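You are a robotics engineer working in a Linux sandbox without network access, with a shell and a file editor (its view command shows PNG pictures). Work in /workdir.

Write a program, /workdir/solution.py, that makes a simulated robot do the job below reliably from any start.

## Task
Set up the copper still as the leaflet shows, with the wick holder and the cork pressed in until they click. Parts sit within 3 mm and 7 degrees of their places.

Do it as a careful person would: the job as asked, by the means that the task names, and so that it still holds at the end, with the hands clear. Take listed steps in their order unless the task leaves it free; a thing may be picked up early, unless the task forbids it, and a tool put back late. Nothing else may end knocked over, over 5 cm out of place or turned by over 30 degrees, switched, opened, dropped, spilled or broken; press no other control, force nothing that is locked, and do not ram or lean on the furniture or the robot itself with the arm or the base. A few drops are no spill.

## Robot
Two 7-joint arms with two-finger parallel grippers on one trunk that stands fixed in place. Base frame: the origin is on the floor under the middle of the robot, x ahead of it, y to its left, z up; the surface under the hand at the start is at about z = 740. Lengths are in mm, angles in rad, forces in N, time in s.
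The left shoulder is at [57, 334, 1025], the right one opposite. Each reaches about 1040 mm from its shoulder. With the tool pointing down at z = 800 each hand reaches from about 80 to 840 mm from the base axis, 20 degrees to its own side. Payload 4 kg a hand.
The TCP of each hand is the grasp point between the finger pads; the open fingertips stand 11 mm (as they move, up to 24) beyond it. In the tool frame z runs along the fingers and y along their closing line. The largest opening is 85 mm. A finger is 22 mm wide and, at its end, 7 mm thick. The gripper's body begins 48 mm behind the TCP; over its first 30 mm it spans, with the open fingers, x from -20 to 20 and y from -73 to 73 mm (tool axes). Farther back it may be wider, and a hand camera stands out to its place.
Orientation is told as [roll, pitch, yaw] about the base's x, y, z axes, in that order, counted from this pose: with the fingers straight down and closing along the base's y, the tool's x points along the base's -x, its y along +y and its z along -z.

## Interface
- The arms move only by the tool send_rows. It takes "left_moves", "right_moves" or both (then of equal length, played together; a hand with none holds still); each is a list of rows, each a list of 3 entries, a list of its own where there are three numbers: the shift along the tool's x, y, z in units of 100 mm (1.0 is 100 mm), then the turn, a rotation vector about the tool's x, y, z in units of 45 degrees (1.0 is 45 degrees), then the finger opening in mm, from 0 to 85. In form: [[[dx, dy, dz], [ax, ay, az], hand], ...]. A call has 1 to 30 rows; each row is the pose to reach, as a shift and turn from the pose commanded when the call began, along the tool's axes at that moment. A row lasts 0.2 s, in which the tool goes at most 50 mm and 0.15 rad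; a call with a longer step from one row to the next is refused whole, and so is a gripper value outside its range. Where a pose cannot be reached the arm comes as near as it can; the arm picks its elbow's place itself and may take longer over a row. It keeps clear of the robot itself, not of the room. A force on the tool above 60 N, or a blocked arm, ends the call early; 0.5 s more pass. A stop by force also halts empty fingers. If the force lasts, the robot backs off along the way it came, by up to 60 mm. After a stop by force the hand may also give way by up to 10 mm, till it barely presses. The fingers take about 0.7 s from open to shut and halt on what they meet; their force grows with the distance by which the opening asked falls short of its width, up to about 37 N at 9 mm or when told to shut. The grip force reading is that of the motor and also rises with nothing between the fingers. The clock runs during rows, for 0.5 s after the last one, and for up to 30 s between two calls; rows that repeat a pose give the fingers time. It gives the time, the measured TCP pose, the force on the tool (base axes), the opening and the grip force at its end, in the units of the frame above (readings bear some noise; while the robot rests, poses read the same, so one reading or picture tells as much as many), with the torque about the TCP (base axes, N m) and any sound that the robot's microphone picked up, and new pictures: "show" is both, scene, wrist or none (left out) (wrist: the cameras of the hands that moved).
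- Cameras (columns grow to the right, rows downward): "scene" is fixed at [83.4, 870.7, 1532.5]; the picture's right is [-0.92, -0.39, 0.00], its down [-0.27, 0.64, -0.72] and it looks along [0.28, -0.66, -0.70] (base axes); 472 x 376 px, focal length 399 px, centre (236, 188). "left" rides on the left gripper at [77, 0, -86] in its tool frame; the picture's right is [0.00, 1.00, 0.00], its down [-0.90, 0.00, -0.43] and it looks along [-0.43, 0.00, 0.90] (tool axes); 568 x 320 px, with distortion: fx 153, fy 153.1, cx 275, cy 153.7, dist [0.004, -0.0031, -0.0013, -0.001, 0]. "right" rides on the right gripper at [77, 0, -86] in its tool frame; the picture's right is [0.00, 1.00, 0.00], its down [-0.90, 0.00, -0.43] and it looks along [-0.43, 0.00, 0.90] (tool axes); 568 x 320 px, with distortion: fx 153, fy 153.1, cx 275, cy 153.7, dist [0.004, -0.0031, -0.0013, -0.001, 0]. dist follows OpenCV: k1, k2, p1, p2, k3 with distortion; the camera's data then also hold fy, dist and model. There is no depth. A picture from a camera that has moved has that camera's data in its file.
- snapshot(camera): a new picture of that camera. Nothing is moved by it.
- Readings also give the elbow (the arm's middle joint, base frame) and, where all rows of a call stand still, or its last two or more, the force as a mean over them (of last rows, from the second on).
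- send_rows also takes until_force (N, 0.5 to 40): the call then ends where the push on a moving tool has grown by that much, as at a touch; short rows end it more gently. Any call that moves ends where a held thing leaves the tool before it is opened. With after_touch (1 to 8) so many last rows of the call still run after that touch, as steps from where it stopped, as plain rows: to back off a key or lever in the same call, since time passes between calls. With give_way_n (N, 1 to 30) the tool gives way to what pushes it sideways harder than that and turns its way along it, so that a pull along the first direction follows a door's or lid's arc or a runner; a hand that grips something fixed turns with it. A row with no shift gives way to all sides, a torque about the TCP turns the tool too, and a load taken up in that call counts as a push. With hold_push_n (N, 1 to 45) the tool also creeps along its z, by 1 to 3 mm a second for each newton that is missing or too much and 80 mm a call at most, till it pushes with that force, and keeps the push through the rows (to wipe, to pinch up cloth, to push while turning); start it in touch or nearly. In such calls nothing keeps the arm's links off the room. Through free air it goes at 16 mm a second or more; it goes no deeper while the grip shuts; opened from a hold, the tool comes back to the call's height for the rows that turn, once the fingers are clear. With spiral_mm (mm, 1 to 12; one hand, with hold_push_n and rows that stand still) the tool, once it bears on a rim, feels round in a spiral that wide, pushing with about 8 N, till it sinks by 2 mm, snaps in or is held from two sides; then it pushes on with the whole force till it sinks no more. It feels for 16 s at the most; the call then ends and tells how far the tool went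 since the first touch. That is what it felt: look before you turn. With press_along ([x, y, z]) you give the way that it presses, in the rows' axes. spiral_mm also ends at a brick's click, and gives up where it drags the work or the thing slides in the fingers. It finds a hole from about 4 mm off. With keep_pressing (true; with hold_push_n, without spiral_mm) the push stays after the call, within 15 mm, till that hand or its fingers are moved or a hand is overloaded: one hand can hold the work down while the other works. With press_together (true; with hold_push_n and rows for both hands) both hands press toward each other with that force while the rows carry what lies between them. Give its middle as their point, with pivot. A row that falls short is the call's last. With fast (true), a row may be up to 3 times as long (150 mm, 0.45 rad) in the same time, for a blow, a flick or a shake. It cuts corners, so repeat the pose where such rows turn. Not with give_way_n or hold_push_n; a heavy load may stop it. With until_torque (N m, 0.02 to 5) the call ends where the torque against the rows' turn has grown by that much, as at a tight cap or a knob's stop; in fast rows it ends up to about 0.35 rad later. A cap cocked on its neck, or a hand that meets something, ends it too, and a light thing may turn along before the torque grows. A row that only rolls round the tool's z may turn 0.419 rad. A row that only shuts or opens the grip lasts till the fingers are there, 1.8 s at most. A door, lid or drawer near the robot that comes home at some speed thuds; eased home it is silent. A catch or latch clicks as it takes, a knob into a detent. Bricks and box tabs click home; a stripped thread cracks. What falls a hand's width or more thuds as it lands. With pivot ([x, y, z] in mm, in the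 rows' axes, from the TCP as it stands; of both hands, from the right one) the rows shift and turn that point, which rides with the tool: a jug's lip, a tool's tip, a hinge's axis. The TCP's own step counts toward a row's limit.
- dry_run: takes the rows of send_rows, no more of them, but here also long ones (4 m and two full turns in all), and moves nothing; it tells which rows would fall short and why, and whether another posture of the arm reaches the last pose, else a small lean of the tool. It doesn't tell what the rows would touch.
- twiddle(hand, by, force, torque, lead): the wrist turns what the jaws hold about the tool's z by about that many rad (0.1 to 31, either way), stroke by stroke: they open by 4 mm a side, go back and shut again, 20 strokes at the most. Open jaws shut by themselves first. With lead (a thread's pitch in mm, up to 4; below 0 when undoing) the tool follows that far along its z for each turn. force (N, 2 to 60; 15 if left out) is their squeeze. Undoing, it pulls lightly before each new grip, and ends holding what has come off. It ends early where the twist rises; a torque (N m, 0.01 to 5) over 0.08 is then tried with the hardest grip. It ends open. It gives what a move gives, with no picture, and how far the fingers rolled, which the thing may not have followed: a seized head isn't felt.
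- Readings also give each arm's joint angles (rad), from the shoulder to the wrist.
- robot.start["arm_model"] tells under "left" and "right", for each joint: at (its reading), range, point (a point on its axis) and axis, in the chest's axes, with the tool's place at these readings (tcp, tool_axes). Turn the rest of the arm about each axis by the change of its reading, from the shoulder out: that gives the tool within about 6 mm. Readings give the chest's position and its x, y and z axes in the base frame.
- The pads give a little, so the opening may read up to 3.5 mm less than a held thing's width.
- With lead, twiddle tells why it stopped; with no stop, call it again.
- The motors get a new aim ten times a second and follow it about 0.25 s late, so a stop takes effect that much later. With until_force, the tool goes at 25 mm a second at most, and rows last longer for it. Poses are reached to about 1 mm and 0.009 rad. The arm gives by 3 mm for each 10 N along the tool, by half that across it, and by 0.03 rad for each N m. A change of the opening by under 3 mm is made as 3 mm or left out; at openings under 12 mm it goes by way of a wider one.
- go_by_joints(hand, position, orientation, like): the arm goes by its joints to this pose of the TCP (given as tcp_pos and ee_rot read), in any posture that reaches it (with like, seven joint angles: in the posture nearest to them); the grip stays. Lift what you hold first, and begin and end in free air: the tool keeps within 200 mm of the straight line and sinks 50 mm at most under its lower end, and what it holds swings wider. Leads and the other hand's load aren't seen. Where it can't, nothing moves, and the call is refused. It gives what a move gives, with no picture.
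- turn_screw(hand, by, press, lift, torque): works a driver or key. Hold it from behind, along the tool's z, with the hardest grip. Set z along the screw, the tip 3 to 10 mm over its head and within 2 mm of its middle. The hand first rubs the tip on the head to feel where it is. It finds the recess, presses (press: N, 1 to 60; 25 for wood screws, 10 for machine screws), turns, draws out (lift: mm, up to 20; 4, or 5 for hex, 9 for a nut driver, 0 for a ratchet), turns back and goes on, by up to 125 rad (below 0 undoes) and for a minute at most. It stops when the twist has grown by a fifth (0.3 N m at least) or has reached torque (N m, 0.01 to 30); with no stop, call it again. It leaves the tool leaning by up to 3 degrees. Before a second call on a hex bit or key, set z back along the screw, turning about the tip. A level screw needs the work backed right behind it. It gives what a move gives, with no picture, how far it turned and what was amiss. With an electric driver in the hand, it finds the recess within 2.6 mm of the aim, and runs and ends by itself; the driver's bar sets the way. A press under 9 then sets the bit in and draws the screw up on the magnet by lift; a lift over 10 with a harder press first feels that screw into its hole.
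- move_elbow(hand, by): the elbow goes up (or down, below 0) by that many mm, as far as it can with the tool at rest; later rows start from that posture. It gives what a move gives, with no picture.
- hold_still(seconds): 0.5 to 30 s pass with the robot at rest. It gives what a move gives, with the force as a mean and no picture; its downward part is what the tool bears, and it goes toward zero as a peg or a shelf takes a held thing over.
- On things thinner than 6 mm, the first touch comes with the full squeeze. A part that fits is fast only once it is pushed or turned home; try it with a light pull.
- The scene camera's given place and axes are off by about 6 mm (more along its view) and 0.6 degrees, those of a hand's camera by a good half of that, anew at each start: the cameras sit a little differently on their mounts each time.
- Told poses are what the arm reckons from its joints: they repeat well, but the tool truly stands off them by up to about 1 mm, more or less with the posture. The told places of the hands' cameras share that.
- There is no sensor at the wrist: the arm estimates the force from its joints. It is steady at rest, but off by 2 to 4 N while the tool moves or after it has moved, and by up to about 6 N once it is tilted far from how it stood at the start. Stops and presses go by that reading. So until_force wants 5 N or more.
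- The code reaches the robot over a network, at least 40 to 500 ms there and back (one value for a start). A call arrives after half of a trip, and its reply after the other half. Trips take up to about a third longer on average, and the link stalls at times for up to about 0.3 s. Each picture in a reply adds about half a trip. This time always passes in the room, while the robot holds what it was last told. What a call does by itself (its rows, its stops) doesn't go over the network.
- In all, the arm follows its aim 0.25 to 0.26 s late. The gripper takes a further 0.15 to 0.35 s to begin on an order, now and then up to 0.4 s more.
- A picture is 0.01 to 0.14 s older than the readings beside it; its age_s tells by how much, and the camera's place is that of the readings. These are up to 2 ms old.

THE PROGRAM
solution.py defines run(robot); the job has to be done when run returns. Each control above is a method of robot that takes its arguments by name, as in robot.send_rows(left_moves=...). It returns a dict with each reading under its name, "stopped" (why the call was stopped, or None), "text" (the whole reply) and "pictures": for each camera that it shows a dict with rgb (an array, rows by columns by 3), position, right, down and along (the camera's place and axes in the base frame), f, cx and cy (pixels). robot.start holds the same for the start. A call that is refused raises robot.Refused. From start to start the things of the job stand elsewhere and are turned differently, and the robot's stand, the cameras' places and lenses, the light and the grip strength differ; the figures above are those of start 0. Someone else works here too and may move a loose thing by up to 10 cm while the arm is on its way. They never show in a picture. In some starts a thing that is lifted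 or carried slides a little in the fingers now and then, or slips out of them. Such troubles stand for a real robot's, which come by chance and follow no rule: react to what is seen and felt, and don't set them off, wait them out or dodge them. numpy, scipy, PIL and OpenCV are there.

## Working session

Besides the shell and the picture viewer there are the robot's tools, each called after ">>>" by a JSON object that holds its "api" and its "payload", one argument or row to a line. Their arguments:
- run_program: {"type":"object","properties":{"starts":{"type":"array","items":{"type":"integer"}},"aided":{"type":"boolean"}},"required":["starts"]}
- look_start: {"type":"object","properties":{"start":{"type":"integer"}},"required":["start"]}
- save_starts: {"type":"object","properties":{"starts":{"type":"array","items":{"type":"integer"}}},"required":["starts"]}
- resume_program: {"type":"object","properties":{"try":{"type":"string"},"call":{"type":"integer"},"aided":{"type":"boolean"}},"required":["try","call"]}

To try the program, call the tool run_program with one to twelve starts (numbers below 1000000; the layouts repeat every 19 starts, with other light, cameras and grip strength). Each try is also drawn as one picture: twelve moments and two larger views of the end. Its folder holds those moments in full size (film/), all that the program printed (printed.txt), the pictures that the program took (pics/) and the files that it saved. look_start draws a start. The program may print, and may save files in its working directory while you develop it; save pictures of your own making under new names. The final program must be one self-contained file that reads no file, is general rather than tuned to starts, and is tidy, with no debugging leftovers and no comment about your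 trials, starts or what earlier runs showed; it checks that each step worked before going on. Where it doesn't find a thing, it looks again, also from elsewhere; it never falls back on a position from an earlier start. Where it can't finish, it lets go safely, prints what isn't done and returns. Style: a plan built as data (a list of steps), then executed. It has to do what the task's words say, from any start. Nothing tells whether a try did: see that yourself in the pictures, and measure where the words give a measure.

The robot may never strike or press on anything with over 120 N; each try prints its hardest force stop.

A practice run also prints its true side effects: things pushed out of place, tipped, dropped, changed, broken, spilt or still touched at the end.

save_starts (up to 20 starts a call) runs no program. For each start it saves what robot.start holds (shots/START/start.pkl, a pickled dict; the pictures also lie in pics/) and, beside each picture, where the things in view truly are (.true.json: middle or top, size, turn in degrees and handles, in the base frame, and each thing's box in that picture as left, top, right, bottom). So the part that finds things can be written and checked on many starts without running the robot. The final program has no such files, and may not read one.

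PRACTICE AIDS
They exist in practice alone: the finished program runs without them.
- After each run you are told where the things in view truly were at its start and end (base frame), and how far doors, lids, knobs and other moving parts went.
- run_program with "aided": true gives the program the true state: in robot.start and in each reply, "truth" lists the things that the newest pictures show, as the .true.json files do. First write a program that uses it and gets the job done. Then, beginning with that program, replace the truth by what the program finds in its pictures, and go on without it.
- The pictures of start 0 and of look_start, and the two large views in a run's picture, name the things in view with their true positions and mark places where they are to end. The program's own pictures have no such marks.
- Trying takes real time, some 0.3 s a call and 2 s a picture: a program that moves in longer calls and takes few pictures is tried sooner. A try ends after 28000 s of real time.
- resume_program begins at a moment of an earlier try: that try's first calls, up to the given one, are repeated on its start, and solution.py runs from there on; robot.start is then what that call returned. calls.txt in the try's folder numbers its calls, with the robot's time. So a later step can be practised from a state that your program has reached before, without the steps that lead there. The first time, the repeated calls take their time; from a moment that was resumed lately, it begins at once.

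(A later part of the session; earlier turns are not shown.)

```bash
cd /workdir && grep -v '# DEV$' src/60_hand.py
```

```text
# ---------------------------------------------------------------- arms

WRIST = np.array([0.0, 0.0, -310.0])      # where the wrist's axes meet, in the tool's frame
ROOMY = 10.0                              # the clearance that is kept on the way
LEEWAY = 0.2                              # the angle that is kept from the joints' ends
BACKED_OFF = pose((0, 0, -70))            # how a hand leaves what it has handed over


class Chain:
    """An arm's joints, to foresee its postures."""

    def __init__(self, model, chest):
        self.rest, self.limits = np.array(model["at"]), np.array(model["range"])
        self.points, self.axes = np.array(model["point"]) + chest, unit(model["axis"])
        self.tool = pose(np.array(model["tcp"]) + chest, np.array(model["tool_axes"]).T)
        self.shoulder = np.r_[self.points[0, :2], self.points[1, 2]]
        self.upper, self.lower = np.linalg.norm(self.points[[3, 5]] - self.points[[1, 3]], axis=1)

    def forward(self, joints):
        """The tool's pose, and a point on each joint's axis with that axis."""
        rotation, shift, points, axes = np.eye(3), np.zeros(3), [], []
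        for point, axis, angle in zip(self.points, self.axes, joints - self.rest):
            points.append(rotation @ point + shift)
            axes.append(rotation @ axis)
            rotation = rotation @ turn(axis * angle)
            shift = points[-1] - rotation @ point
        return pose(shift, rotation) @ self.tool, np.array(points), np.array(axes)

    def spine(self, joints):
        return self.forward(joints)[1][[1, 3, 5, 6]]

    def in_reach(self, goal):
        return 265 < np.linalg.norm(carry(goal, WRIST) - self.shoulder) < self.upper + self.lower - 16

    def step(self, joints, goal, free=1.0):
        """The least change of the free joints that brings the tool to a goal close by, or None."""
        for _ in range(10):
            tool, points, axes = self.forward(joints)
            miss = np.r_[(goal[:3, 3] - tool[:3, 3]) / 300, cv2.Rodrigues(goal[:3, :3] @ tool[:3, :3].T)[0][:, 0]]
            if np.linalg.norm(miss) < 3e-3:
                return joints
            rates = np.vstack([np.cross(axes, tool[:3, 3] - points).T / 300, axes.T]) * free
            change = rates.T @ np.linalg.solve(rates @ rates.T + 1e-4 * np.eye(6), miss)
            joints = joints + change / max(1, 2 * np.abs(change).max())
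        return None

    def posture(self, goal):
        """The joints that bring the tool to the goal with the elbow straight up, or None."""
        if not self.in_reach(goal):
            return None
        out = carry(goal, WRIST) - self.shoulder
        a, b, c = self.upper, self.lower, np.linalg.norm(out)
        pitch = np.arccos(out[2] / c) - np.arccos((a * a + c * c - b * b) / (2 * a * c))
        bend = np.arccos((c * c - a * a - b * b) / (2 * a * b))
        joints = np.array([np.arctan2(out[1], out[0]) * self.axes[0, 2], pitch, 0, bend, 0, 0, 0])
        tool, _, axes = self.forward(joints)
        joints[4] = angle_about(axes[4], np.cross(axes[5], tool[:3, 2]), goal[:3, 2])
        joints[5] = np.arccos(np.clip(tool[:3, 2] @ goal[:3, 2], -1, 1))
        tool, _, axes = self.forward(joints)
        joints[6] = angle_about(axes[6], tool[:3, 0], goal[:3, 0])
        joints = self.step(joints, goal, np.arange(7) != 2)
        return None if joints is None else wrap(joints)

    def arc(self, postures, goal, pace):
        """The tool's poses, row by row, on an even way of the joints through these postures."""
        tools = [self.forward(joints)[0] for a, b in zip(postures, postures[1:])
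                 for joints in np.linspace(a, b, int(np.abs(b - a).max() / 0.1) + 2)[1:]]
        tools = [self.forward(postures[0])[0], *tools[:-1], goal]
        return [p for a, b in zip(tools, tools[1:]) for p in between(a, b, pace - 6, 0.12)]

    def leeway(self, joints):
        """The least angle that is left to any joint's end.  A stretched elbow, a wrist that is stretched or bent
        backward and an upper arm that stands upright and twisted count as such, as they may swing round."""
        if joints is None:
            return -1.0
        return min((joints - self.limits[:, 0]).min(), (self.limits[:, 1] - joints).min(),
                   joints[3] - 0.15, joints[5] - 0.1, 2.1 - abs(joints[4]), 0.7 + 2 * abs(joints[1]) - abs(joints[2]))


def between(start, goal, pace, swing=0.14, least=1):
    """Evenly spaced poses after the start up to the goal, at most a pace and a swing apart."""
    shift, spin = goal[:3, 3] - start[:3, 3], turn_vector(goal[:3, :3] @ start[:3, :3].T)
    count = int(np.ceil(max(np.linalg.norm(shift) / pace, np.linalg.norm(spin) / swing, least)))
    return [pose(start[:3, 3] + shift * s, turn(spin * s) @ start[:3, :3])
            for s in np.arange(1, count + 1) / count]


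def sweep(start, goal, corners_on_way, yaw, pace):
    """Poses from the start over some points to the goal, resting a row at each of them.  The tool turns
    on the legs that are not upright, going round the vertical by the given yaw."""
    points = np.array([start[:3, 3], *corners_on_way, goal[:3, 3]])
    legs = np.diff(points, axis=0)
    level = np.linalg.norm(legs[:, :2], axis=1) + 1e-3 * (np.arange(len(legs)) == len(legs) // 2)
    marks = np.r_[0, np.cumsum(level) / level.sum()]
    lean = turn_vector(turn(-UP * yaw) @ goal[:3, :3] @ start[:3, :3].T)
    poses = []
    for point, leg, before, after in zip(points, legs, marks, marks[1:]):
        count = np.ceil(max(np.linalg.norm(leg) / pace, (after - before) * np.linalg.norm(UP * yaw + lean) / 0.125))
        for s in np.arange(1, count + 1) / max(count, 1):
            share = before + s * (after - before)
            poses.append(pose(point + s * leg, turn(UP * yaw * share) @ turn(lean * share) @ start[:3, :3]))
        poses += poses[-1:] * int(count > 0)
    return poses[:-1] or [goal]


class Link:
    """The robot, the newest of its readings, and how many clicks it has heard."""

    def __init__(self, robot):
        self.robot, self.readings, self.clicks = robot, robot.start, 0

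    def call(self, control, **arguments):
        try:
            reply = getattr(self.robot, control)(**arguments)
        except self.robot.Refused as reason:
            raise Refusal(f"{control} was refused: {reason}") from reason
        if "left_tcp_pos" in reply:
            self.readings = reply
        self.clicks += any(sound in str(reply.get("heard")) for sound in ("snap", "click"))
        return reply


class Hand:
    """One arm with its gripper and camera.  It moves only while the other one is parked or stands by."""

    def __init__(self, link, name):
        self.link, self.name, self.mount = link, name, Mount()
        self.side = 1 if name == "left" else -1
        self.chain = Chain(link.readings["arm_model"][name], np.array(link.readings["chest position"]))
        self.aim, self.opening = self.pose, 85.0
        self.room = self.other = None
        self.load = self.hold = None      # the thing in the fingers, and its pose in the tool's frame
        self.home = pose((345, 55 + 345 * self.side, 1070), tool_axes(self.side * np.pi / 2))
        self.aloft = self.chain.posture(self.home) * (1, 0, 0, 0, 0, 0, 1) + (0, 0, 0, 1.35, 0, 0.45, 0)
        spine = np.vstack([self.chain.spine(self.aloft), self.chain.forward(self.aloft)[0][:3, 3]])
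        self.parked = Obstacle(np.vstack([np.linspace(a, b, 12) for a, b in zip(spine, spine[1:])]), 75)
        self.foot = Obstacle(self.chain.shoulder + np.outer(np.arange(-300, 30, 30), UP), 60)
        self.is_parked = self.adrift = False
        self.failures = 0      # at the present step

    def reading(self, what):
        return np.array(self.link.readings[f"{self.name}_{what}"], float)

    @property
    def pose(self):
        return pose(self.reading("tcp_pos"),
                    Rotation.from_euler("xyz", self.reading("ee_rot")).as_matrix() @ tool_axes(0))

    @property
    def gap(self):
        return float(self.reading("finger_gap"))

    @property
    def is_busy(self):
        """Whether it is this hand's turn to move."""
        return not self.is_parked and self.name not in self.room.things

    # -- what is in the way

    def boxes(self):
        """Boxes round the hand: with its load, which may slide a little, or else at the opening
        that it has and the one that it is to have."""
        boxes = [finger_boxes(self.gap), HAND_BOXES]
        if self.load:
            points, (axis, count) = self.load.shape.points, (0, 5) if self.load.shape is PIPE else (2, 3)
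            for slab in np.array_split(carry(self.hold, points[np.argsort(points[:, axis])]), count):
                boxes.append([[slab.min(0) - (7, 0, 0), slab.max(0) + (7, 0, 9)]])
        elif abs(self.opening - self.gap) > 3:
            boxes.append(finger_boxes(self.opening))
        return np.vstack(boxes)

    def clearance(self, tool, boxes, floor=None):
        obstacles = [*self.room.bodies(), self.other.parked, self.other.foot, self.foot]
        return self.room.clearance(tool, boxes, obstacles, floor or self.room.floor)

    def has_room(self, tool, opening):
        """Whether the hand itself can be at a pose and open there."""
        boxes = np.vstack([finger_boxes(self.gap), finger_boxes(opening), HAND_BOXES])
        return self.clearance(tool, boxes, TABLE - 1) > -1 and self.ease(self.chain.posture(tool)) > LEEWAY / 2

    def can_back_off(self, tool):
        """Whether the arm stays clear of the room and of the trunk when it leaves a pose backward."""
        tool = tool @ BACKED_OFF
        return carry(tool, WRIST)[0] > 130 and self.ease(self.chain.posture(tool), 25) > LEEWAY

    def ease(self, joints, margin=5.0):
        """The leeway of a posture; below 0 if the arm comes within the margin of something in it."""
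        leeway, obstacles = self.chain.leeway(joints), [*self.room.bodies(), self.other.parked]
        if leeway > 0 and self.room.arm_clearance(self.chain.spine(joints), obstacles) < margin:
            return -1.0
        return leeway

    def passable(self, poses, margin):
        """Whether the hand can go through these poses from where it is.  Straight above the way's ends
        it keeps the margin, or the room that it has at them; from there on more and more."""
        boxes, joints = self.boxes(), self.reading("joint angles")
        if not all(map(self.chain.in_reach, poses[2:])):
            return False
        ends = [(end, min(margin, self.clearance(end, boxes) - 1)) for end in (self.aim, poses[-1])]
        for p in (p for a, b in zip([self.aim, *poses], poses) for p in between(a, b, 2 * ROOMY)):
            needs = [least + np.linalg.norm((p - end)[:2, 3]) / 8 + 15 * np.linalg.norm((p - end)[:3, :3])
                     for end, least in ends]
            if self.clearance(p, boxes) < min(ROOMY, *needs):
                return False
        least = min(LEEWAY / 2, self.ease(joints) - 0.02)
        for p in poses:
            joints = self.chain.step(joints, p)
            if joints is None or self.ease(joints) < least:
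                return False
        return True

    def route(self, goal, patience=0):
        """Rows that lead to the goal, as low and as short as there is room for, or None."""
        there = self.chain.posture(goal)
        if there is None:
            return None
        here, start = self.reading("joint angles"), self.aim
        swing = (there - here) @ (1, 0, -1, 0, 0, 0, 1) * self.chain.axes[0, 2]      # about the vertical, roughly
        yaw = swing + wrap(heading_of(goal) - heading_of(start) - swing)
        a, b = start[:3, 3], goal[:3, 3]
        top = max(a[2], b[2])
        ways = [[]] + [[(*a[:2], top + up), (*b[:2], top + up)] for up in (0, 35, 70, 120, 180)]
        chance, pace = np.random.default_rng(0), 36 if self.load else 46
        detours, postures = [], [there]
        for _ in range(patience):
            bearing, out = self.side * chance.uniform(-1.1, 0.5), chance.uniform(300, 580)
            hub = (*(self.chain.shoulder[:2] + out * np.array([np.cos(bearing), np.sin(bearing)])),
                   chance.uniform(860, 1130))
            detours.append([a + UP * chance.choice([0, 30, 70]), hub, b + UP * chance.choice([0, 30, 70])])
            postures.append((here + there) / 2 + chance.normal((0, -0.3, 0, 0, 0, 0, 0), 0.25))
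        detours.sort(key=lambda way: np.linalg.norm(np.diff([a, *way, b], axis=0), axis=1).sum())
        for margin in (ROOMY, 2.0):
            for poses in itertools.chain((sweep(start, goal, way, yaw, pace) for way in ways + detours),
                                         (self.chain.arc([here, via, there], goal, pace) for via in postures)):
                if self.passable(poses, margin):
                    return poses
        return None

    # -- moving

    def send(self, poses, **options):
        """One call of rows.  Returns the reply; "done" in it tells that no stop or limit cut it short."""
        steps = [inverse(self.aim) @ p for p in poses]
        rows = [[(s[:3, 3] / 100).tolist(), (turn_vector(s[:3, :3]) / (np.pi / 4)).tolist(), float(self.opening)]
                for s in steps]
        reply = self.link.call("send_rows", **{f"{self.name}_moves": rows}, **options)
        reply["done"] = not reply["stopped"] and "out of reach" not in reply["text"]
        if reply["done"]:
            self.aim = poses[-1]
        elif "until_force" in options:
            way = unit((poses[-1] - self.aim)[:3, 3])
            self.aim = shifted(self.aim, way * (way @ (self.pose - self.aim)[:3, 3]))
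        else:
            self.aim = self.pose
        self.adrift |= not reply["done"]
        self.mind_load(reply)
        return reply

    def mind_load(self, reply):
        thing = self.load
        if thing:
            thing.put(self.pose @ self.hold)
            if "left the tool" in (reply["stopped"] or "") or self.gap < 2.5:
                self.load = None
                self.room.lose(thing)
                raise Trouble(f"the {thing.name} slipped out of the fingers")

    def paced(self, poses):
        """The way through these poses, with more rows where a joint would have to hurry and the elbow might stray."""
        joints, rows = self.reading("joint angles"), []
        for before, after in zip([self.aim, *poses], poses):
            then = self.chain.step(joints, after)
            then = joints if then is None else then
            rows += between(before, after, 49, 0.149, np.clip(np.abs(then - joints).max() / 0.17, 1, 4))
            joints = then
        return rows

    def follow(self, poses):
        """Through these poses.  If the arm is stopped, it backs off along the way that it came."""
        rows = [self.aim, *self.paced(poses)]
        for row in range(1, len(rows), 23):
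            reply = self.send(rows[row:row + 23])
            if not reply["done"]:
                reached = np.argmin([np.linalg.norm((p - self.pose) * (200, 200, 200, 1)) for p in rows[:row + 23]])
                self.send(self.paced(rows[reached::-1][:7])[:30])
                raise Trouble(f"the {self.name} arm was stopped: {reply['stopped'] or 'out of reach'}")

    def feel_to(self, goal, pace, force):
        """Straight toward a pose till the push grows by that force; returns how far above it the tool is."""
        poses = between(self.aim, goal, pace)
        for row in range(0, len(poses), 30):
            if not self.send(poses[row:row + 30], until_force=force)["done"]:
                break
        return self.pose[2, 3] - goal[2, 3]

    def clear_above(self, tool, least=0.0):
        """The lowest pose straight above a tool's from which the hand can travel, or else the roomiest in reach."""
        boxes, tried = self.boxes(), []
        for above in (shifted(tool, UP * up) for up in np.arange(least, 200, 5)):
            if tried and (tried[-1][0] > ROOMY + 2 or self.chain.leeway(self.chain.posture(above)) < LEEWAY / 2):
                break
            tried.append((self.clearance(above, boxes), above))
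        return max(tried, key=first)[1]

    def rise(self):
        """Up into free air, as far as the arm gets."""
        goal = self.clear_above(self.aim, 10 + max(0.0, (self.pose - self.aim)[2, 3]))
        rows = self.paced(list(filter(self.chain.in_reach, between(self.aim, goal, 14))))
        if rows:
            self.send(rows[:30])
        if self.adrift:      # after a stop or a push, where the arm is told to be is only roughly known
            self.by_joints(self.aim, self.reading("joint angles"))

    def by_joints(self, goal, like):
        turned_by = Rotation.from_matrix(goal[:3, :3] @ tool_axes(0)).as_euler("xyz")
        reply = self.link.call("go_by_joints", hand=self.name, position=goal[:3, 3].tolist(),
                               orientation=turned_by.tolist(), like=like.tolist())
        self.aim, self.adrift = self.pose if reply["stopped"] else goal, False
        self.mind_load(reply)

    def settle_elbow(self, goal):
        """To the goal, with the elbow straight up."""
        self.by_joints(goal, self.chain.posture(goal))

    def bear_down(self, force, depth):
        """Presses down, step by step, till the push reaches a force (half of it after a click) or the tool has
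        sunk by a depth; then eases off.  The arm yields outward under a push, so it is aimed inward by as much."""
        tool, points, axes = self.chain.forward(self.reading("joint angles"))
        rates = np.cross(axes, tool[:3, 3] - points)
        give = 0.36 * (rates.T @ rates[:, 2]) / (rates[:, 2] @ rates[:, 2]) * (1, 1, 0)      # mm for each N
        start, bottom, clicks, push = self.aim, self.pose[2, 3] - depth, self.link.clicks, 0.0
        for down in np.arange(2, depth + 1.3 * force, 2):
            done = self.send([shifted(start, -UP * down - give * (push + 3))])["done"]
            push = max(self.reading("force")[2], 0)
            if not done or self.pose[2, 3] < bottom or push > force / (1 + (self.link.clicks > clicks)):
                break
        self.send(between(self.aim, shifted(start, UP * ((self.aim - start)[2, 3] + 0.6 * push) - 3 * give), 4))
        self.adrift = True

    def push(self, poses=None, **options):
        """Presses down lightly, where it stands or while it goes through some poses."""
        reply = self.send(poses or [self.aim] * 10, hold_push_n=8,
                          press_along=(-UP @ self.aim[:3, :3]).tolist(), **options)
        self.aim, self.adrift = self.pose, True
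        return reply

    def wiggle(self):
        """Presses lightly while it goes round a small circle and twists to and fro."""
        angles = np.linspace(0, 2 * WHOLE, 25)[1:]
        swell = np.minimum(np.minimum(angles, angles[-1] - angles) / 2, 1)
        motions = [np.array([1.3 * np.cos(a), 1.3 * np.sin(a), 0, 0, 0, 0.02 * np.sin(1.5 * a)]) for a in angles]
        return self.push([moved(self.aim, size * motion, self.load.middle) for motion, size in zip(motions, swell)])

    def mind_elbow(self, twist=0.5):
        """Brings the elbow up again if it has swung to the side by a twist of the upper arm."""
        if abs(self.reading("joint angles")[2]) > twist:
            if self.clearance(self.aim, self.boxes()) > 2 * ROOMY and self.chain.posture(self.aim) is not None:
                with contextlib.suppress(Refusal):
                    return self.settle_elbow(self.aim)
            self.mind_load(self.link.call("move_elbow", hand=self.name, by=300))

    def go_home(self):
        if np.linalg.norm((self.home - self.aim)[:3, 3]) > 1:
            self.mind_elbow()
            self.follow(self.route(self.home, 100) or between(self.aim, self.home, 20))

    def travel(self, goal):
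        """To any pose in free air; where there is no way from here, by way of the home pose."""
        for prepare in (self.take_turn, partial(self.mind_elbow, 0.05), self.go_home, partial(self.mind_elbow, 0.05)):
            prepare()
            poses = self.route(goal, 60)
            if poses:
                self.follow(poses)
                return self.mind_elbow()
        raise Trouble(f"the {self.name} arm finds no free way")

    def park(self):
        """Lifts the arm high above the table, out of the other one's way, unless it stands by."""
        if self.is_busy:
            self.go_home()
            self.by_joints(self.chain.forward(self.aloft)[0], self.aloft)
            self.is_parked = True

    def figure(self, tool, joints, gap):
        """The hand and the forearm as a thing in the room."""
        spine = carry(inverse(tool), self.chain.spine(joints))
        pieces = [Block(*box, IRON) for box in np.vstack([finger_boxes(gap), HAND_BOXES])]
        pieces += [rod(start, end, 55, IRON) for start, end in zip(spine[1:], spine[2:])]
        return Thing(self.name, Shape(*pieces), tool)

    def stand_by(self):
        """Stays as it is till its next turn; the arm and its load count as things in the room."""
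        self.room.add(self.figure(self.pose, self.reading("joint angles"), self.gap))
        self.room.add(self.load)

    def give_way(self):
        """Lets go of what the other hand has taken hold of, and leaves."""
        self.load = None
        self.other.stand_by()
        self.take_turn()
        self.grip(self.gap + 20)
        self.send(between(self.aim, self.aim @ BACKED_OFF, 10))
        self.park()
        self.other.take_turn()

    def take_turn(self):
        self.other.park()
        if self.room.things.pop(self.name, None) and self.load:
            self.room.things.pop(self.load.name, None)
        if self.is_parked:
            self.settle_elbow(self.home)
            self.is_parked = False
        self.mind_elbow()

    def grip(self, opening):
        self.opening = opening
        return self.send([self.aim])

    # -- looking

    def look(self):
        reply = self.link.call("snapshot", camera=self.name)
        return Shot(reply["pictures"][self.name], self.pose, self.gap, self.mount, bool(self.load))

    def look_at(self, target, distance, slant=0.0, facing=None):
        """A picture of a point from about that distance, along a line about that far off the vertical,
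        if it can be had.  facing: the yaw that the line should have."""
        self.take_turn()
        options = []
        for yaw, far, off, steep in itertools.product(
                np.arange(12) * np.pi / 6 + (facing or 0), (1, 1.25, 1.6, 2.1),
                (-0.15, -0.45, 0.1), {slant, -slant, 0.3, -0.3, 0.6, -0.6, 0.9}):
            axes = tool_axes(yaw, steep + off)
            line = turn(UP * yaw) @ (np.sin(steep), 0, -np.cos(steep))
            tool = pose(target - far * distance * line - axes @ CAMERA_AT, axes)
            cost = (2.5 * np.log(far) + 3.5 * abs(abs(steep) - slant) + 0.5 * abs(off + 0.1) + 0.3 * abs(steep + off)
                    + np.linalg.norm(tool[:3, 3] - self.aim[:3, 3]) / 600
                    + (0.12 * (3 - np.trace(axes.T @ self.aim[:3, :3])) if facing is None
                       else 1.2 * abs(wrap(yaw + np.pi * (steep < 0) - facing))))
            if self.chain.in_reach(tool):
                options.append((cost, tool))
        boxes, tries = self.boxes(), 0
        for _, tool in sorted(options, key=lambda option: option[0]):
            if self.clearance(tool, boxes) > ROOMY + 2 and self.ease(self.chain.posture(tool)) > LEEWAY + 0.1:
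                poses, tries = self.route(tool, 10), tries + 1
                if poses:
                    self.follow(poses)
                    self.mind_elbow()
                    return self.look()
                if tries > 12:
                    break
        raise Trouble(f"the {self.name} camera can't get a view")
```

```bash
cd /workdir && sed -n 684,760p runs/026_start412/calls.txt | cut -c1-60 | paste - - - ; python3 - <<'E'
import cv2,numpy as np
d='runs/026_start412/pics/'
ims=[cv2.imread(d+f'{n}_right.png') for n in (689,691,703,705,718,721,739,743)]
for im,n in zip(ims,(689,691,703,705,718,721,739,743)): cv2.putText(im,str(n),(5,20),0,.7,(0,255,255),2)
cv2.imwrite('/tmp/m.png',np.vstack([np.hstack(ims[i:i+2]) for i in range(0,8,2)]))
E
```

```text
684 1308.2 s snapshot	685 1312.5 s send_rows	686 1312.6 s snapshot
687 1318.6 s send_rows	688 1318.7 s snapshot	689 1320.9 s send_rows
690 1322.8 s send_rows	691 1324.2 s send_rows	692 1324.3 s snapshot
693 1329.0 s send_rows	694 1329.1 s snapshot	695 1332.1 s send_rows
696 1335.5 s send_rows	697 1336.5 s send_rows	698 1338.1 s send_rows
699 1339.6 s send_rows	700 1339.7 s snapshot	701 1341.6 s send_rows
702 1341.7 s snapshot	703 1348.0 s send_rows	704 1351.4 s go_by_joints
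705 1354.9 s go_by_joints	706 1359.6 s send_rows	707 1359.7 s snapshot
708 1363.7 s send_rows	709 1363.8 s snapshot	710 1365.8 s send_rows
711 1365.9 s snapshot	712 1370.9 s send_rows	713 1371.0 s snapshot
714 1372.8 s send_rows	715 1374.3 s send_rows	716 1375.5 s send_rows
717 1375.6 s snapshot	718 1381.2 s send_rows	719 1383.1 s send_rows
720 1384.2 s move_elbow	721 1384.3 s snapshot	722 1386.3 s send_rows
723 1389.6 s send_rows	724 1390.4 s send_rows	725 1391.4 s send_rows
726 1392.2 s send_rows	727 1393.0 s send_rows	728 1393.7 s send_rows
729 1394.5 s send_rows	730 1395.3 s send_rows	731 1396.1 s send_rows
732 1397.3 s send_rows	733 1398.3 s send_rows	734 1399.9 s send_rows
735 1401.1 s send_rows	736 1401.9 s go_by_joints	737 1402.0 s snapshot
738 1407.4 s send_rows	739 1408.9 s send_rows	740 1409.0 s snapshot
741 1411.3 s send_rows	742 1411.4 s snapshot	743 1415.5 s send_rows
744 1415.5 s snapshot	745 1417.5 s send_rows	746 1417.5 s snapshot
747 1422.0 s send_rows	748 1422.0 s snapshot	749 1424.1 s send_rows
750 1425.5 s send_rows	751 1426.8 s send_rows	752 1427.0 s snapshot
753 1432.4 s send_rows	754 1432.5 s snapshot	755 1434.6 s send_rows
756 1440.0 s send_rows	757 1441.0 s send_rows	758 1442.4 s send_rows
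759 1443.6 s send_rows	760 1444.5 s go_by_joints	
```

View /tmp/m.png

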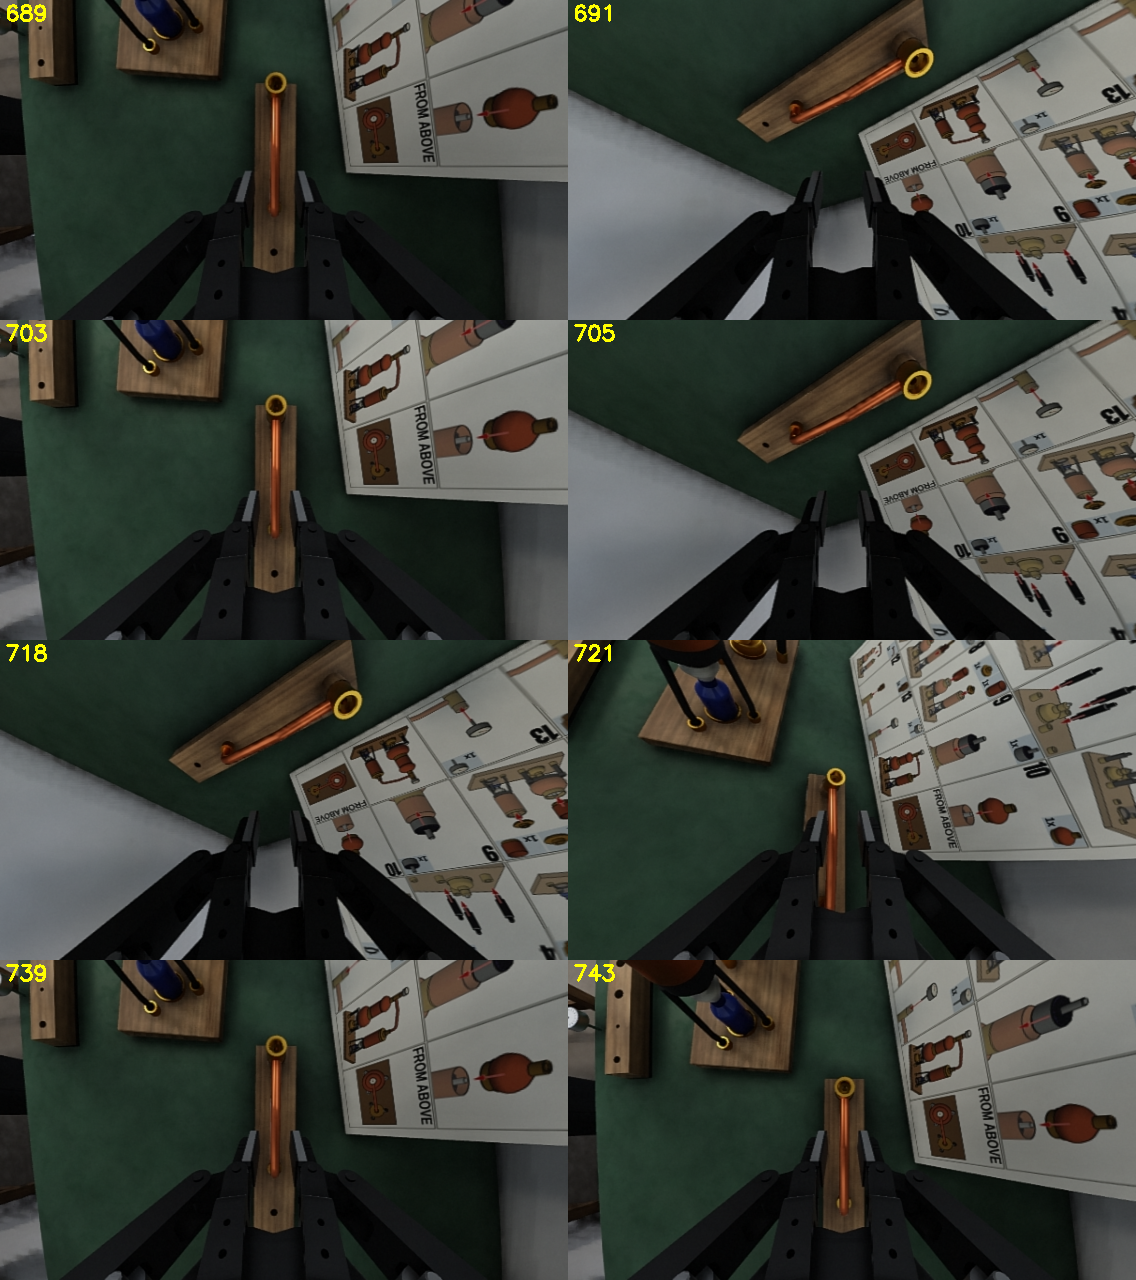

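```bash
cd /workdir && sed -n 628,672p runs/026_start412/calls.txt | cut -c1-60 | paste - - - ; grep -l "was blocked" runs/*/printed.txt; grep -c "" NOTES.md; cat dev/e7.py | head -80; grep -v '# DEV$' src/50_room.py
```

```text
628 1202.1 s send_rows	629 1205.5 s go_by_joints	630 1209.0 s go_by_joints
631 1212.8 s send_rows	632 1212.9 s snapshot	633 1216.2 s send_rows
634 1216.3 s snapshot	635 1219.1 s send_rows	636 1219.2 s snapshot
637 1223.5 s send_rows	638 1223.6 s snapshot	639 1229.0 s send_rows
640 1230.1 s send_rows	641 1230.9 s send_rows	642 1231.7 s go_by_joints
643 1237.3 s send_rows	644 1239.2 s send_rows	645 1239.3 s snapshot
646 1241.7 s send_rows	647 1241.7 s snapshot	648 1244.8 s send_rows
649 1244.9 s snapshot	650 1249.3 s send_rows	651 1249.3 s snapshot
652 1254.9 s send_rows	653 1255.8 s send_rows	654 1256.6 s send_rows
655 1258.2 s go_by_joints	656 1263.9 s send_rows	657 1265.2 s send_rows
658 1265.3 s snapshot	659 1267.5 s send_rows	660 1267.6 s snapshot
661 1270.7 s send_rows	662 1270.8 s snapshot	663 1274.9 s send_rows
664 1275.0 s snapshot	665 1282.7 s send_rows	666 1284.8 s send_rows
667 1284.9 s snapshot	668 1287.2 s send_rows	669 1288.4 s send_rows
670 1289.4 s send_rows	671 1291.6 s send_rows	672 1291.7 s snapshot
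runs/006_start0/printed.txt
runs/007_start0/printed.txt
runs/015_start19/printed.txt
runs/017_start201/printed.txt
runs/017_start207/printed.txt
runs/024_start570/printed.txt
runs/024_start571/printed.txt
runs/024_start576/printed.txt
runs/024_start581/printed.txt
runs/024_start582/printed.txt
runs/024_start585/printed.txt
runs/026_start412/printed.txt
50


_run=run
def run(robot):
    import traceback
    t0=_time.process_time();rec=Rec(robot);init=Builder.__init__;sv=Builder.survey
    def i2(s,r): init(s,r);rec.crew=s
    def s2(s): sv(s);note('END','survey cpu',round(_time.process_time()-t0),set(LOOSE)-set(s.room.things) or '')
    Builder.__init__=i2;Builder.survey=s2
    try: _run(rec)
    except Exception as e: note('END',repr(e),traceback.format_exc())
    note('END','fitted',len(rec.crew.fitted),'cpu',round(_time.process_time()-t0),'t',rec.last['t'])


# ---------------------------------------------------------------- the room

FAR = 30.0           # clearances are not told apart beyond this
TALLEST = 100.0      # no part stands higher on the table


class Trouble(Exception):
    """A step did not go as it should."""


class Refusal(Trouble):
    """The robot would not do as it was told."""


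class Obstacle:
    """Points to keep away from, by a margin more than from others."""

    def __init__(self, points, margin=0.0):
        self.points, self.margin = np.asarray(points, np.float32), margin
        self.low, self.high = self.points.min(0) - margin, self.points.max(0) + margin

    def near(self, low, high):
        return (self.low < high + FAR).all() and (self.high > low - FAR).all()


class Thing:
    """A shape at its place in the room."""

    def __init__(self, name, shape, place, margin=0.0):
        self.name, self.shape, self.margin = name, shape, margin
        self.put(place)

    def put(self, place):
        self.pose, self.middle = place, carry(place, self.shape.middle)
        self.body = Obstacle(carry(place, self.shape.points), self.margin)


def box_clearance(boxes, points):
    """The least distance from boxes to points, below 0 where a point is inside one."""
    points = points[((points > boxes[:, 0].min(0) - FAR) & (points < boxes[:, 1].max(0) + FAR)).all(1)]
    if not len(points):
        return FAR
    outside = [np.abs(points[:, k, None] - boxes[:, :, k].mean(1)) - np.ptp(boxes[:, :, k], axis=1) / 2
               for k in range(3)]
    return np.maximum(np.maximum(outside[0], outside[1]), outside[2]).min()


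class Room:
    """The table, the walls to its right and behind it, and the things on it that are not in a hand."""

    def __init__(self, table):
        self.table, self.things = table, {}
        self.missing = {}             # the things that are to be looked for, and where they were last
        self.floor = TABLE + 280      # all that has not been found yet is taken to be lower than this
        self.perches = []             # or else to lie on top of other things, within these obstacles
        sides = [(a + b) / 2 for a, b in zip(table, np.roll(table, 1, axis=0))]
        outward = unit(sides - table.mean(0))
        self.walls = [(outward[i], outward[i] @ sides[i]) for i in (outward[:, 1].argmin(), outward[:, 0].argmax())]

    def add(self, thing):
        self.things[thing.name] = thing
        self.missing.pop(thing.name, None)

    def lose(self, thing):
        self.things.pop(thing.name, None)
        self.missing[thing.name] = thing.middle
        self.floor = max(self.floor, TABLE + min(2 * thing.shape.reach, TALLEST))

    def bodies(self, skip=()):
        return [thing.body for thing in self.things.values() if thing not in skip] + self.perches

    def wall_clearance(self, points):
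        sill = np.where(points[:, 2] > TABLE + 230, 28, 8)
        return min((offset - points[:, :2] @ normal - sill).min() for normal, offset in self.walls)

    def clearance(self, tool, boxes, obstacles, floor):
        """How far boxes that ride with the tool stay from the walls and these obstacles, and thrice
        how far from the floor's height."""
        points = carry(tool, corners(boxes).reshape(-1, 3))
        low, high, back = points.min(0), points.max(0), inverse(tool).astype(np.float32)
        least = min(FAR, 3 * (low[2] - floor), self.wall_clearance(points))
        for obstacle in obstacles:
            if least > 0 and obstacle.near(low, high):
                local = obstacle.points @ back[:3, :3].T + back[:3, 3]
                grown = np.float32(boxes + [[-obstacle.margin], [obstacle.margin]])
                least = min(least, box_clearance(grown, local))
        return least

    def arm_clearance(self, spine, obstacles, radius=52.0):
        """The same for an arm that runs through these points."""
        least = min(FAR, self.wall_clearance(spine) - radius)
        for start, end in zip(spine, spine[1:]):
            low, high, along = np.minimum(start, end) - radius, np.maximum(start, end) + radius, end - start
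            for obstacle in obstacles:
                if obstacle.near(low, high):
                    offsets = obstacle.points - start
                    offsets -= np.outer(np.clip(offsets @ along / (along @ along), 0, 1), along)
                    least = min(least, np.sqrt((offsets ** 2).sum(1).min()) - radius - obstacle.margin)
        return least
```

```bash
cd /workdir; for f in $(grep -l "was blocked" runs/0[12]*/printed.txt); do echo == $f; grep "was blocked" $f | cut -c1-420 | head -4; done; grep -n "DEV" src/60_hand.py src/85_build.py | cut -c1-220; ls dev; cat mk.sh
```

```text
== runs/015_start19/printed.txt
159 TROUBLE the right arm was stopped: stopped in row 16 (right hand): the arm was blocked (upper arm on something outside); the commanded pose is now the measured one
162 TROUBLE the right arm was stopped: stopped in row 2 (right hand): the arm was blocked (upper arm on something outside); the commanded pose is now the measured one
165 TROUBLE the right arm was stopped: stopped in row 2 (right hand): the arm was blocked (upper arm on something outside); the commanded pose is now the measured one
166 TROUBLE the right arm was stopped: stopped in row 1 (right hand): the arm was blocked (upper arm on something outside); the commanded pose is now the measured one
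== runs/017_start201/printed.txt
637 TROUBLE the right arm was stopped: stopped in row 4 (right hand): the arm was blocked (upper arm on something outside); the commanded pose is now the measured one
== runs/017_start207/printed.txt
561 TROUBLE the right arm was stopped: stopped in row 6 (right hand): the arm was blocked (upper arm on something outside); the commanded pose is now the measured one
== runs/024_start570/printed.txt
310 TROUBLE the right arm was stopped: stopped in row 11 (right hand): the arm was blocked (hand on the other arm); the commanded pose is now the measured one
310 END Trouble('the right arm was stopped: stopped in row 11 (right hand): the arm was blocked (hand on the other arm); the commanded pose is now the measured one') 
== runs/024_start571/printed.txt
153 TROUBLE the right arm was stopped: stopped in row 8 (right hand): the arm was blocked (forearm on something outside); the commanded pose is now the measured one
155 TROUBLE the right arm was stopped: stopped in row 2 (right hand): the arm was blocked (forearm on something outside); the commanded pose is now the measured one
157 TROUBLE the right arm was stopped: stopped in row 2 (right hand): the arm was blocked (forearm on something outside); the commanded pose is now the measured one
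159 TROUBLE the right arm was stopped: stopped in row 2 (right hand): the arm was blocked; the commanded pose is now the measured one
== runs/024_start576/printed.txt
234 TROUBLE the right arm was stopped: stopped in row 8 (right hand): the arm was blocked (forearm on something outside); the commanded pose is now the measured one
== runs/024_start581/printed.txt
299 TROUBLE the left arm was stopped: stopped in row 11 (right hand): the arm was blocked (hand on the other arm); the commanded pose is now the measured one
== runs/024_start582/printed.txt
151 TROUBLE the left arm was stopped: stopped in row 9 (right hand): the arm was blocked; the commanded pose is now the measured one
154 TROUBLE the left arm was stopped: stopped in row 15 (right hand): the arm was blocked (hand on the other arm); the commanded pose is now the measured one
225 TROUBLE the right arm was stopped: stopped in row 8 (right hand): the arm was blocked (forearm on something outside); the commanded pose is now the measured one
225 END Trouble('the right arm was stopped: stopped in row 8 (right hand): the arm was blocked (forearm on something outside); the commanded pose is now the measured one') 
== runs/024_start585/printed.txt
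162 TROUBLE the right arm was stopped: stopped in row 5 (right hand): the arm was blocked; the commanded pose is now the measured one
165 TROUBLE the right arm was stopped: stopped in row 3 (right hand): the arm was blocked; the commanded pose is now the measured one
== runs/026_start412/printed.txt
Fitting the pipe: the right arm was stopped: stopped in row 16 (right hand): the arm was blocked; the commanded pose is now the measured one.
Fitting the pipe: the right arm was stopped: stopped in row 18 (right hand): the arm was blocked; the commanded pose is now the measured one.
src/60_hand.py:337:            note("bear", down, (self.pose - start)[:3, 3], self.reading("force"), self.link.readings.get("heard") or "")  # DEV
src/60_hand.py:341:        note("eased", (self.pose - start)[:3, 3], self.reading("force"))  # DEV
src/85_build.py:32:        note("sight", thing.name, round(support, 2), place[:3, 3] - thing.pose[:3, 3], round(np.degrees(turn_vector(place[:3, :3] @ thing.pose[:3, :3].T)[2]), 1), show=[(thing.name, place)], shots=len(
src/85_build.py:42:        note("sight", "board", round(support, 2), place[:3, 3] - board.pose[:3, 3], round(np.degrees(wrap(yaw_of(place) - yaw_of(board.pose))), 1), show=[("board", place)])  # DEV
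src/85_build.py:78:            note("parent", parent.name, (are[-1] - should[-1])[:2])  # DEV
src/85_build.py:97:                note("inspect", round(support, 2), "moved", off, "off", place[:3, 3] - self.nominal(thing.name)[:3, 3], "tilt", round(np.degrees(tilt_of(place)), 1), show=[(thing.name, place)], shots=l
src/85_build.py:123:        note("held out", round(support, 2), (inverse(thing.pose) @ place)[:3, 3], np.degrees(turn_vector((inverse(thing.pose) @ place)[:3, :3])), show=[(thing.name, place)], shots=3)  # DEV
src/85_build.py:162:        note("plan", "" if final else f"relay{np.degrees(tilt_of(end)):.0f}", plan.hand.name, np.array([plan.hold.cost, plan.start.cost, plan.end.cost]), "tilts", np.degrees([np.pi - tilt_of(b.place @
src/85_build.py:170:        note("hover", round(support, 2), (seen[:3, 3] - place[:3, 3]) @ tool[:3, :3], show=[(thing.name, seen)])  # DEV
src/85_build.py:178:        e0 = (hand.pose[:3, 3] - tool[:3, 3]) @ tool[:3, :3]  # DEV
src/85_build.py:180:        note("grip", e0, (hand.pose[:3, 3] - tool[:3, 3]) @ tool[:3, :3], "gap", round(hand.gap - hold.width, 1), hand.reading("force"))  # DEV
src/85_build.py:194:        note("gripped")  # DEV
src/85_build.py:205:        note("hold", "slid" if place is not None else "", "gap", round(hand.gap - plan.hold.width, 1), show=[(thing.name, thing.pose if place is None else place)])  # DEV
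src/85_build.py:226:        note("aside", (carry(seen, self.plan.hold.pivot) - carry(thing.pose, self.plan.hold.pivot)) @ shot.tool[:3, :3], np.degrees(turn_vector(seen[:3, :3] @ thing.pose[:3, :3].T)) @ shot.tool[:3, :3
src/85_build.py:236:        note("insert", "err", (hand.pose[:3, 3] - tool[:3, 3])[:2], "left", round(left, 1), hand.reading("force"), hand.reading("torque") * 100, hand.link.readings["stopped"] is not None)  # DEV
src/85_build.py:239:                t0 = hand.link.readings["t"]  # DEV
src/85_build.py:242:                note("wiggle" if remedy == hand.wiggle else "push" if remedy == hand.push else "spiral", hand.pose[:3, 3] - tool[:3, 3], hand.reading("force"), round(hand.link.readings["t"] - t0), sai
src/85_build.py:274:                note("TROUBLE", "put back", "swung" * bool(swung))  # DEV
src/85_build.py:297:            note("centre", off[:2], hand.reading("force"))  # DEV
src/85_build.py:315:            note("press", round(hand.gap, 1), lean, hand.reading("force"))  # DEV
src/85_build.py:360:        note("STEP", step.part)  # DEV
src/85_build.py:385:                note("TROUBLE", reason)  # DEV
base.py
e1.py
e10.py
e11.py
e12.py
e2.py
e3.py
e4.py
e5.py
e6.py
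e7.py
e8.py
e9.py
free.py
rec.py
#!/bin/bash
cd /workdir; cat src/*.py dev/rec.py "$@" > solution.py; python3 -m py_compile solution.py
```

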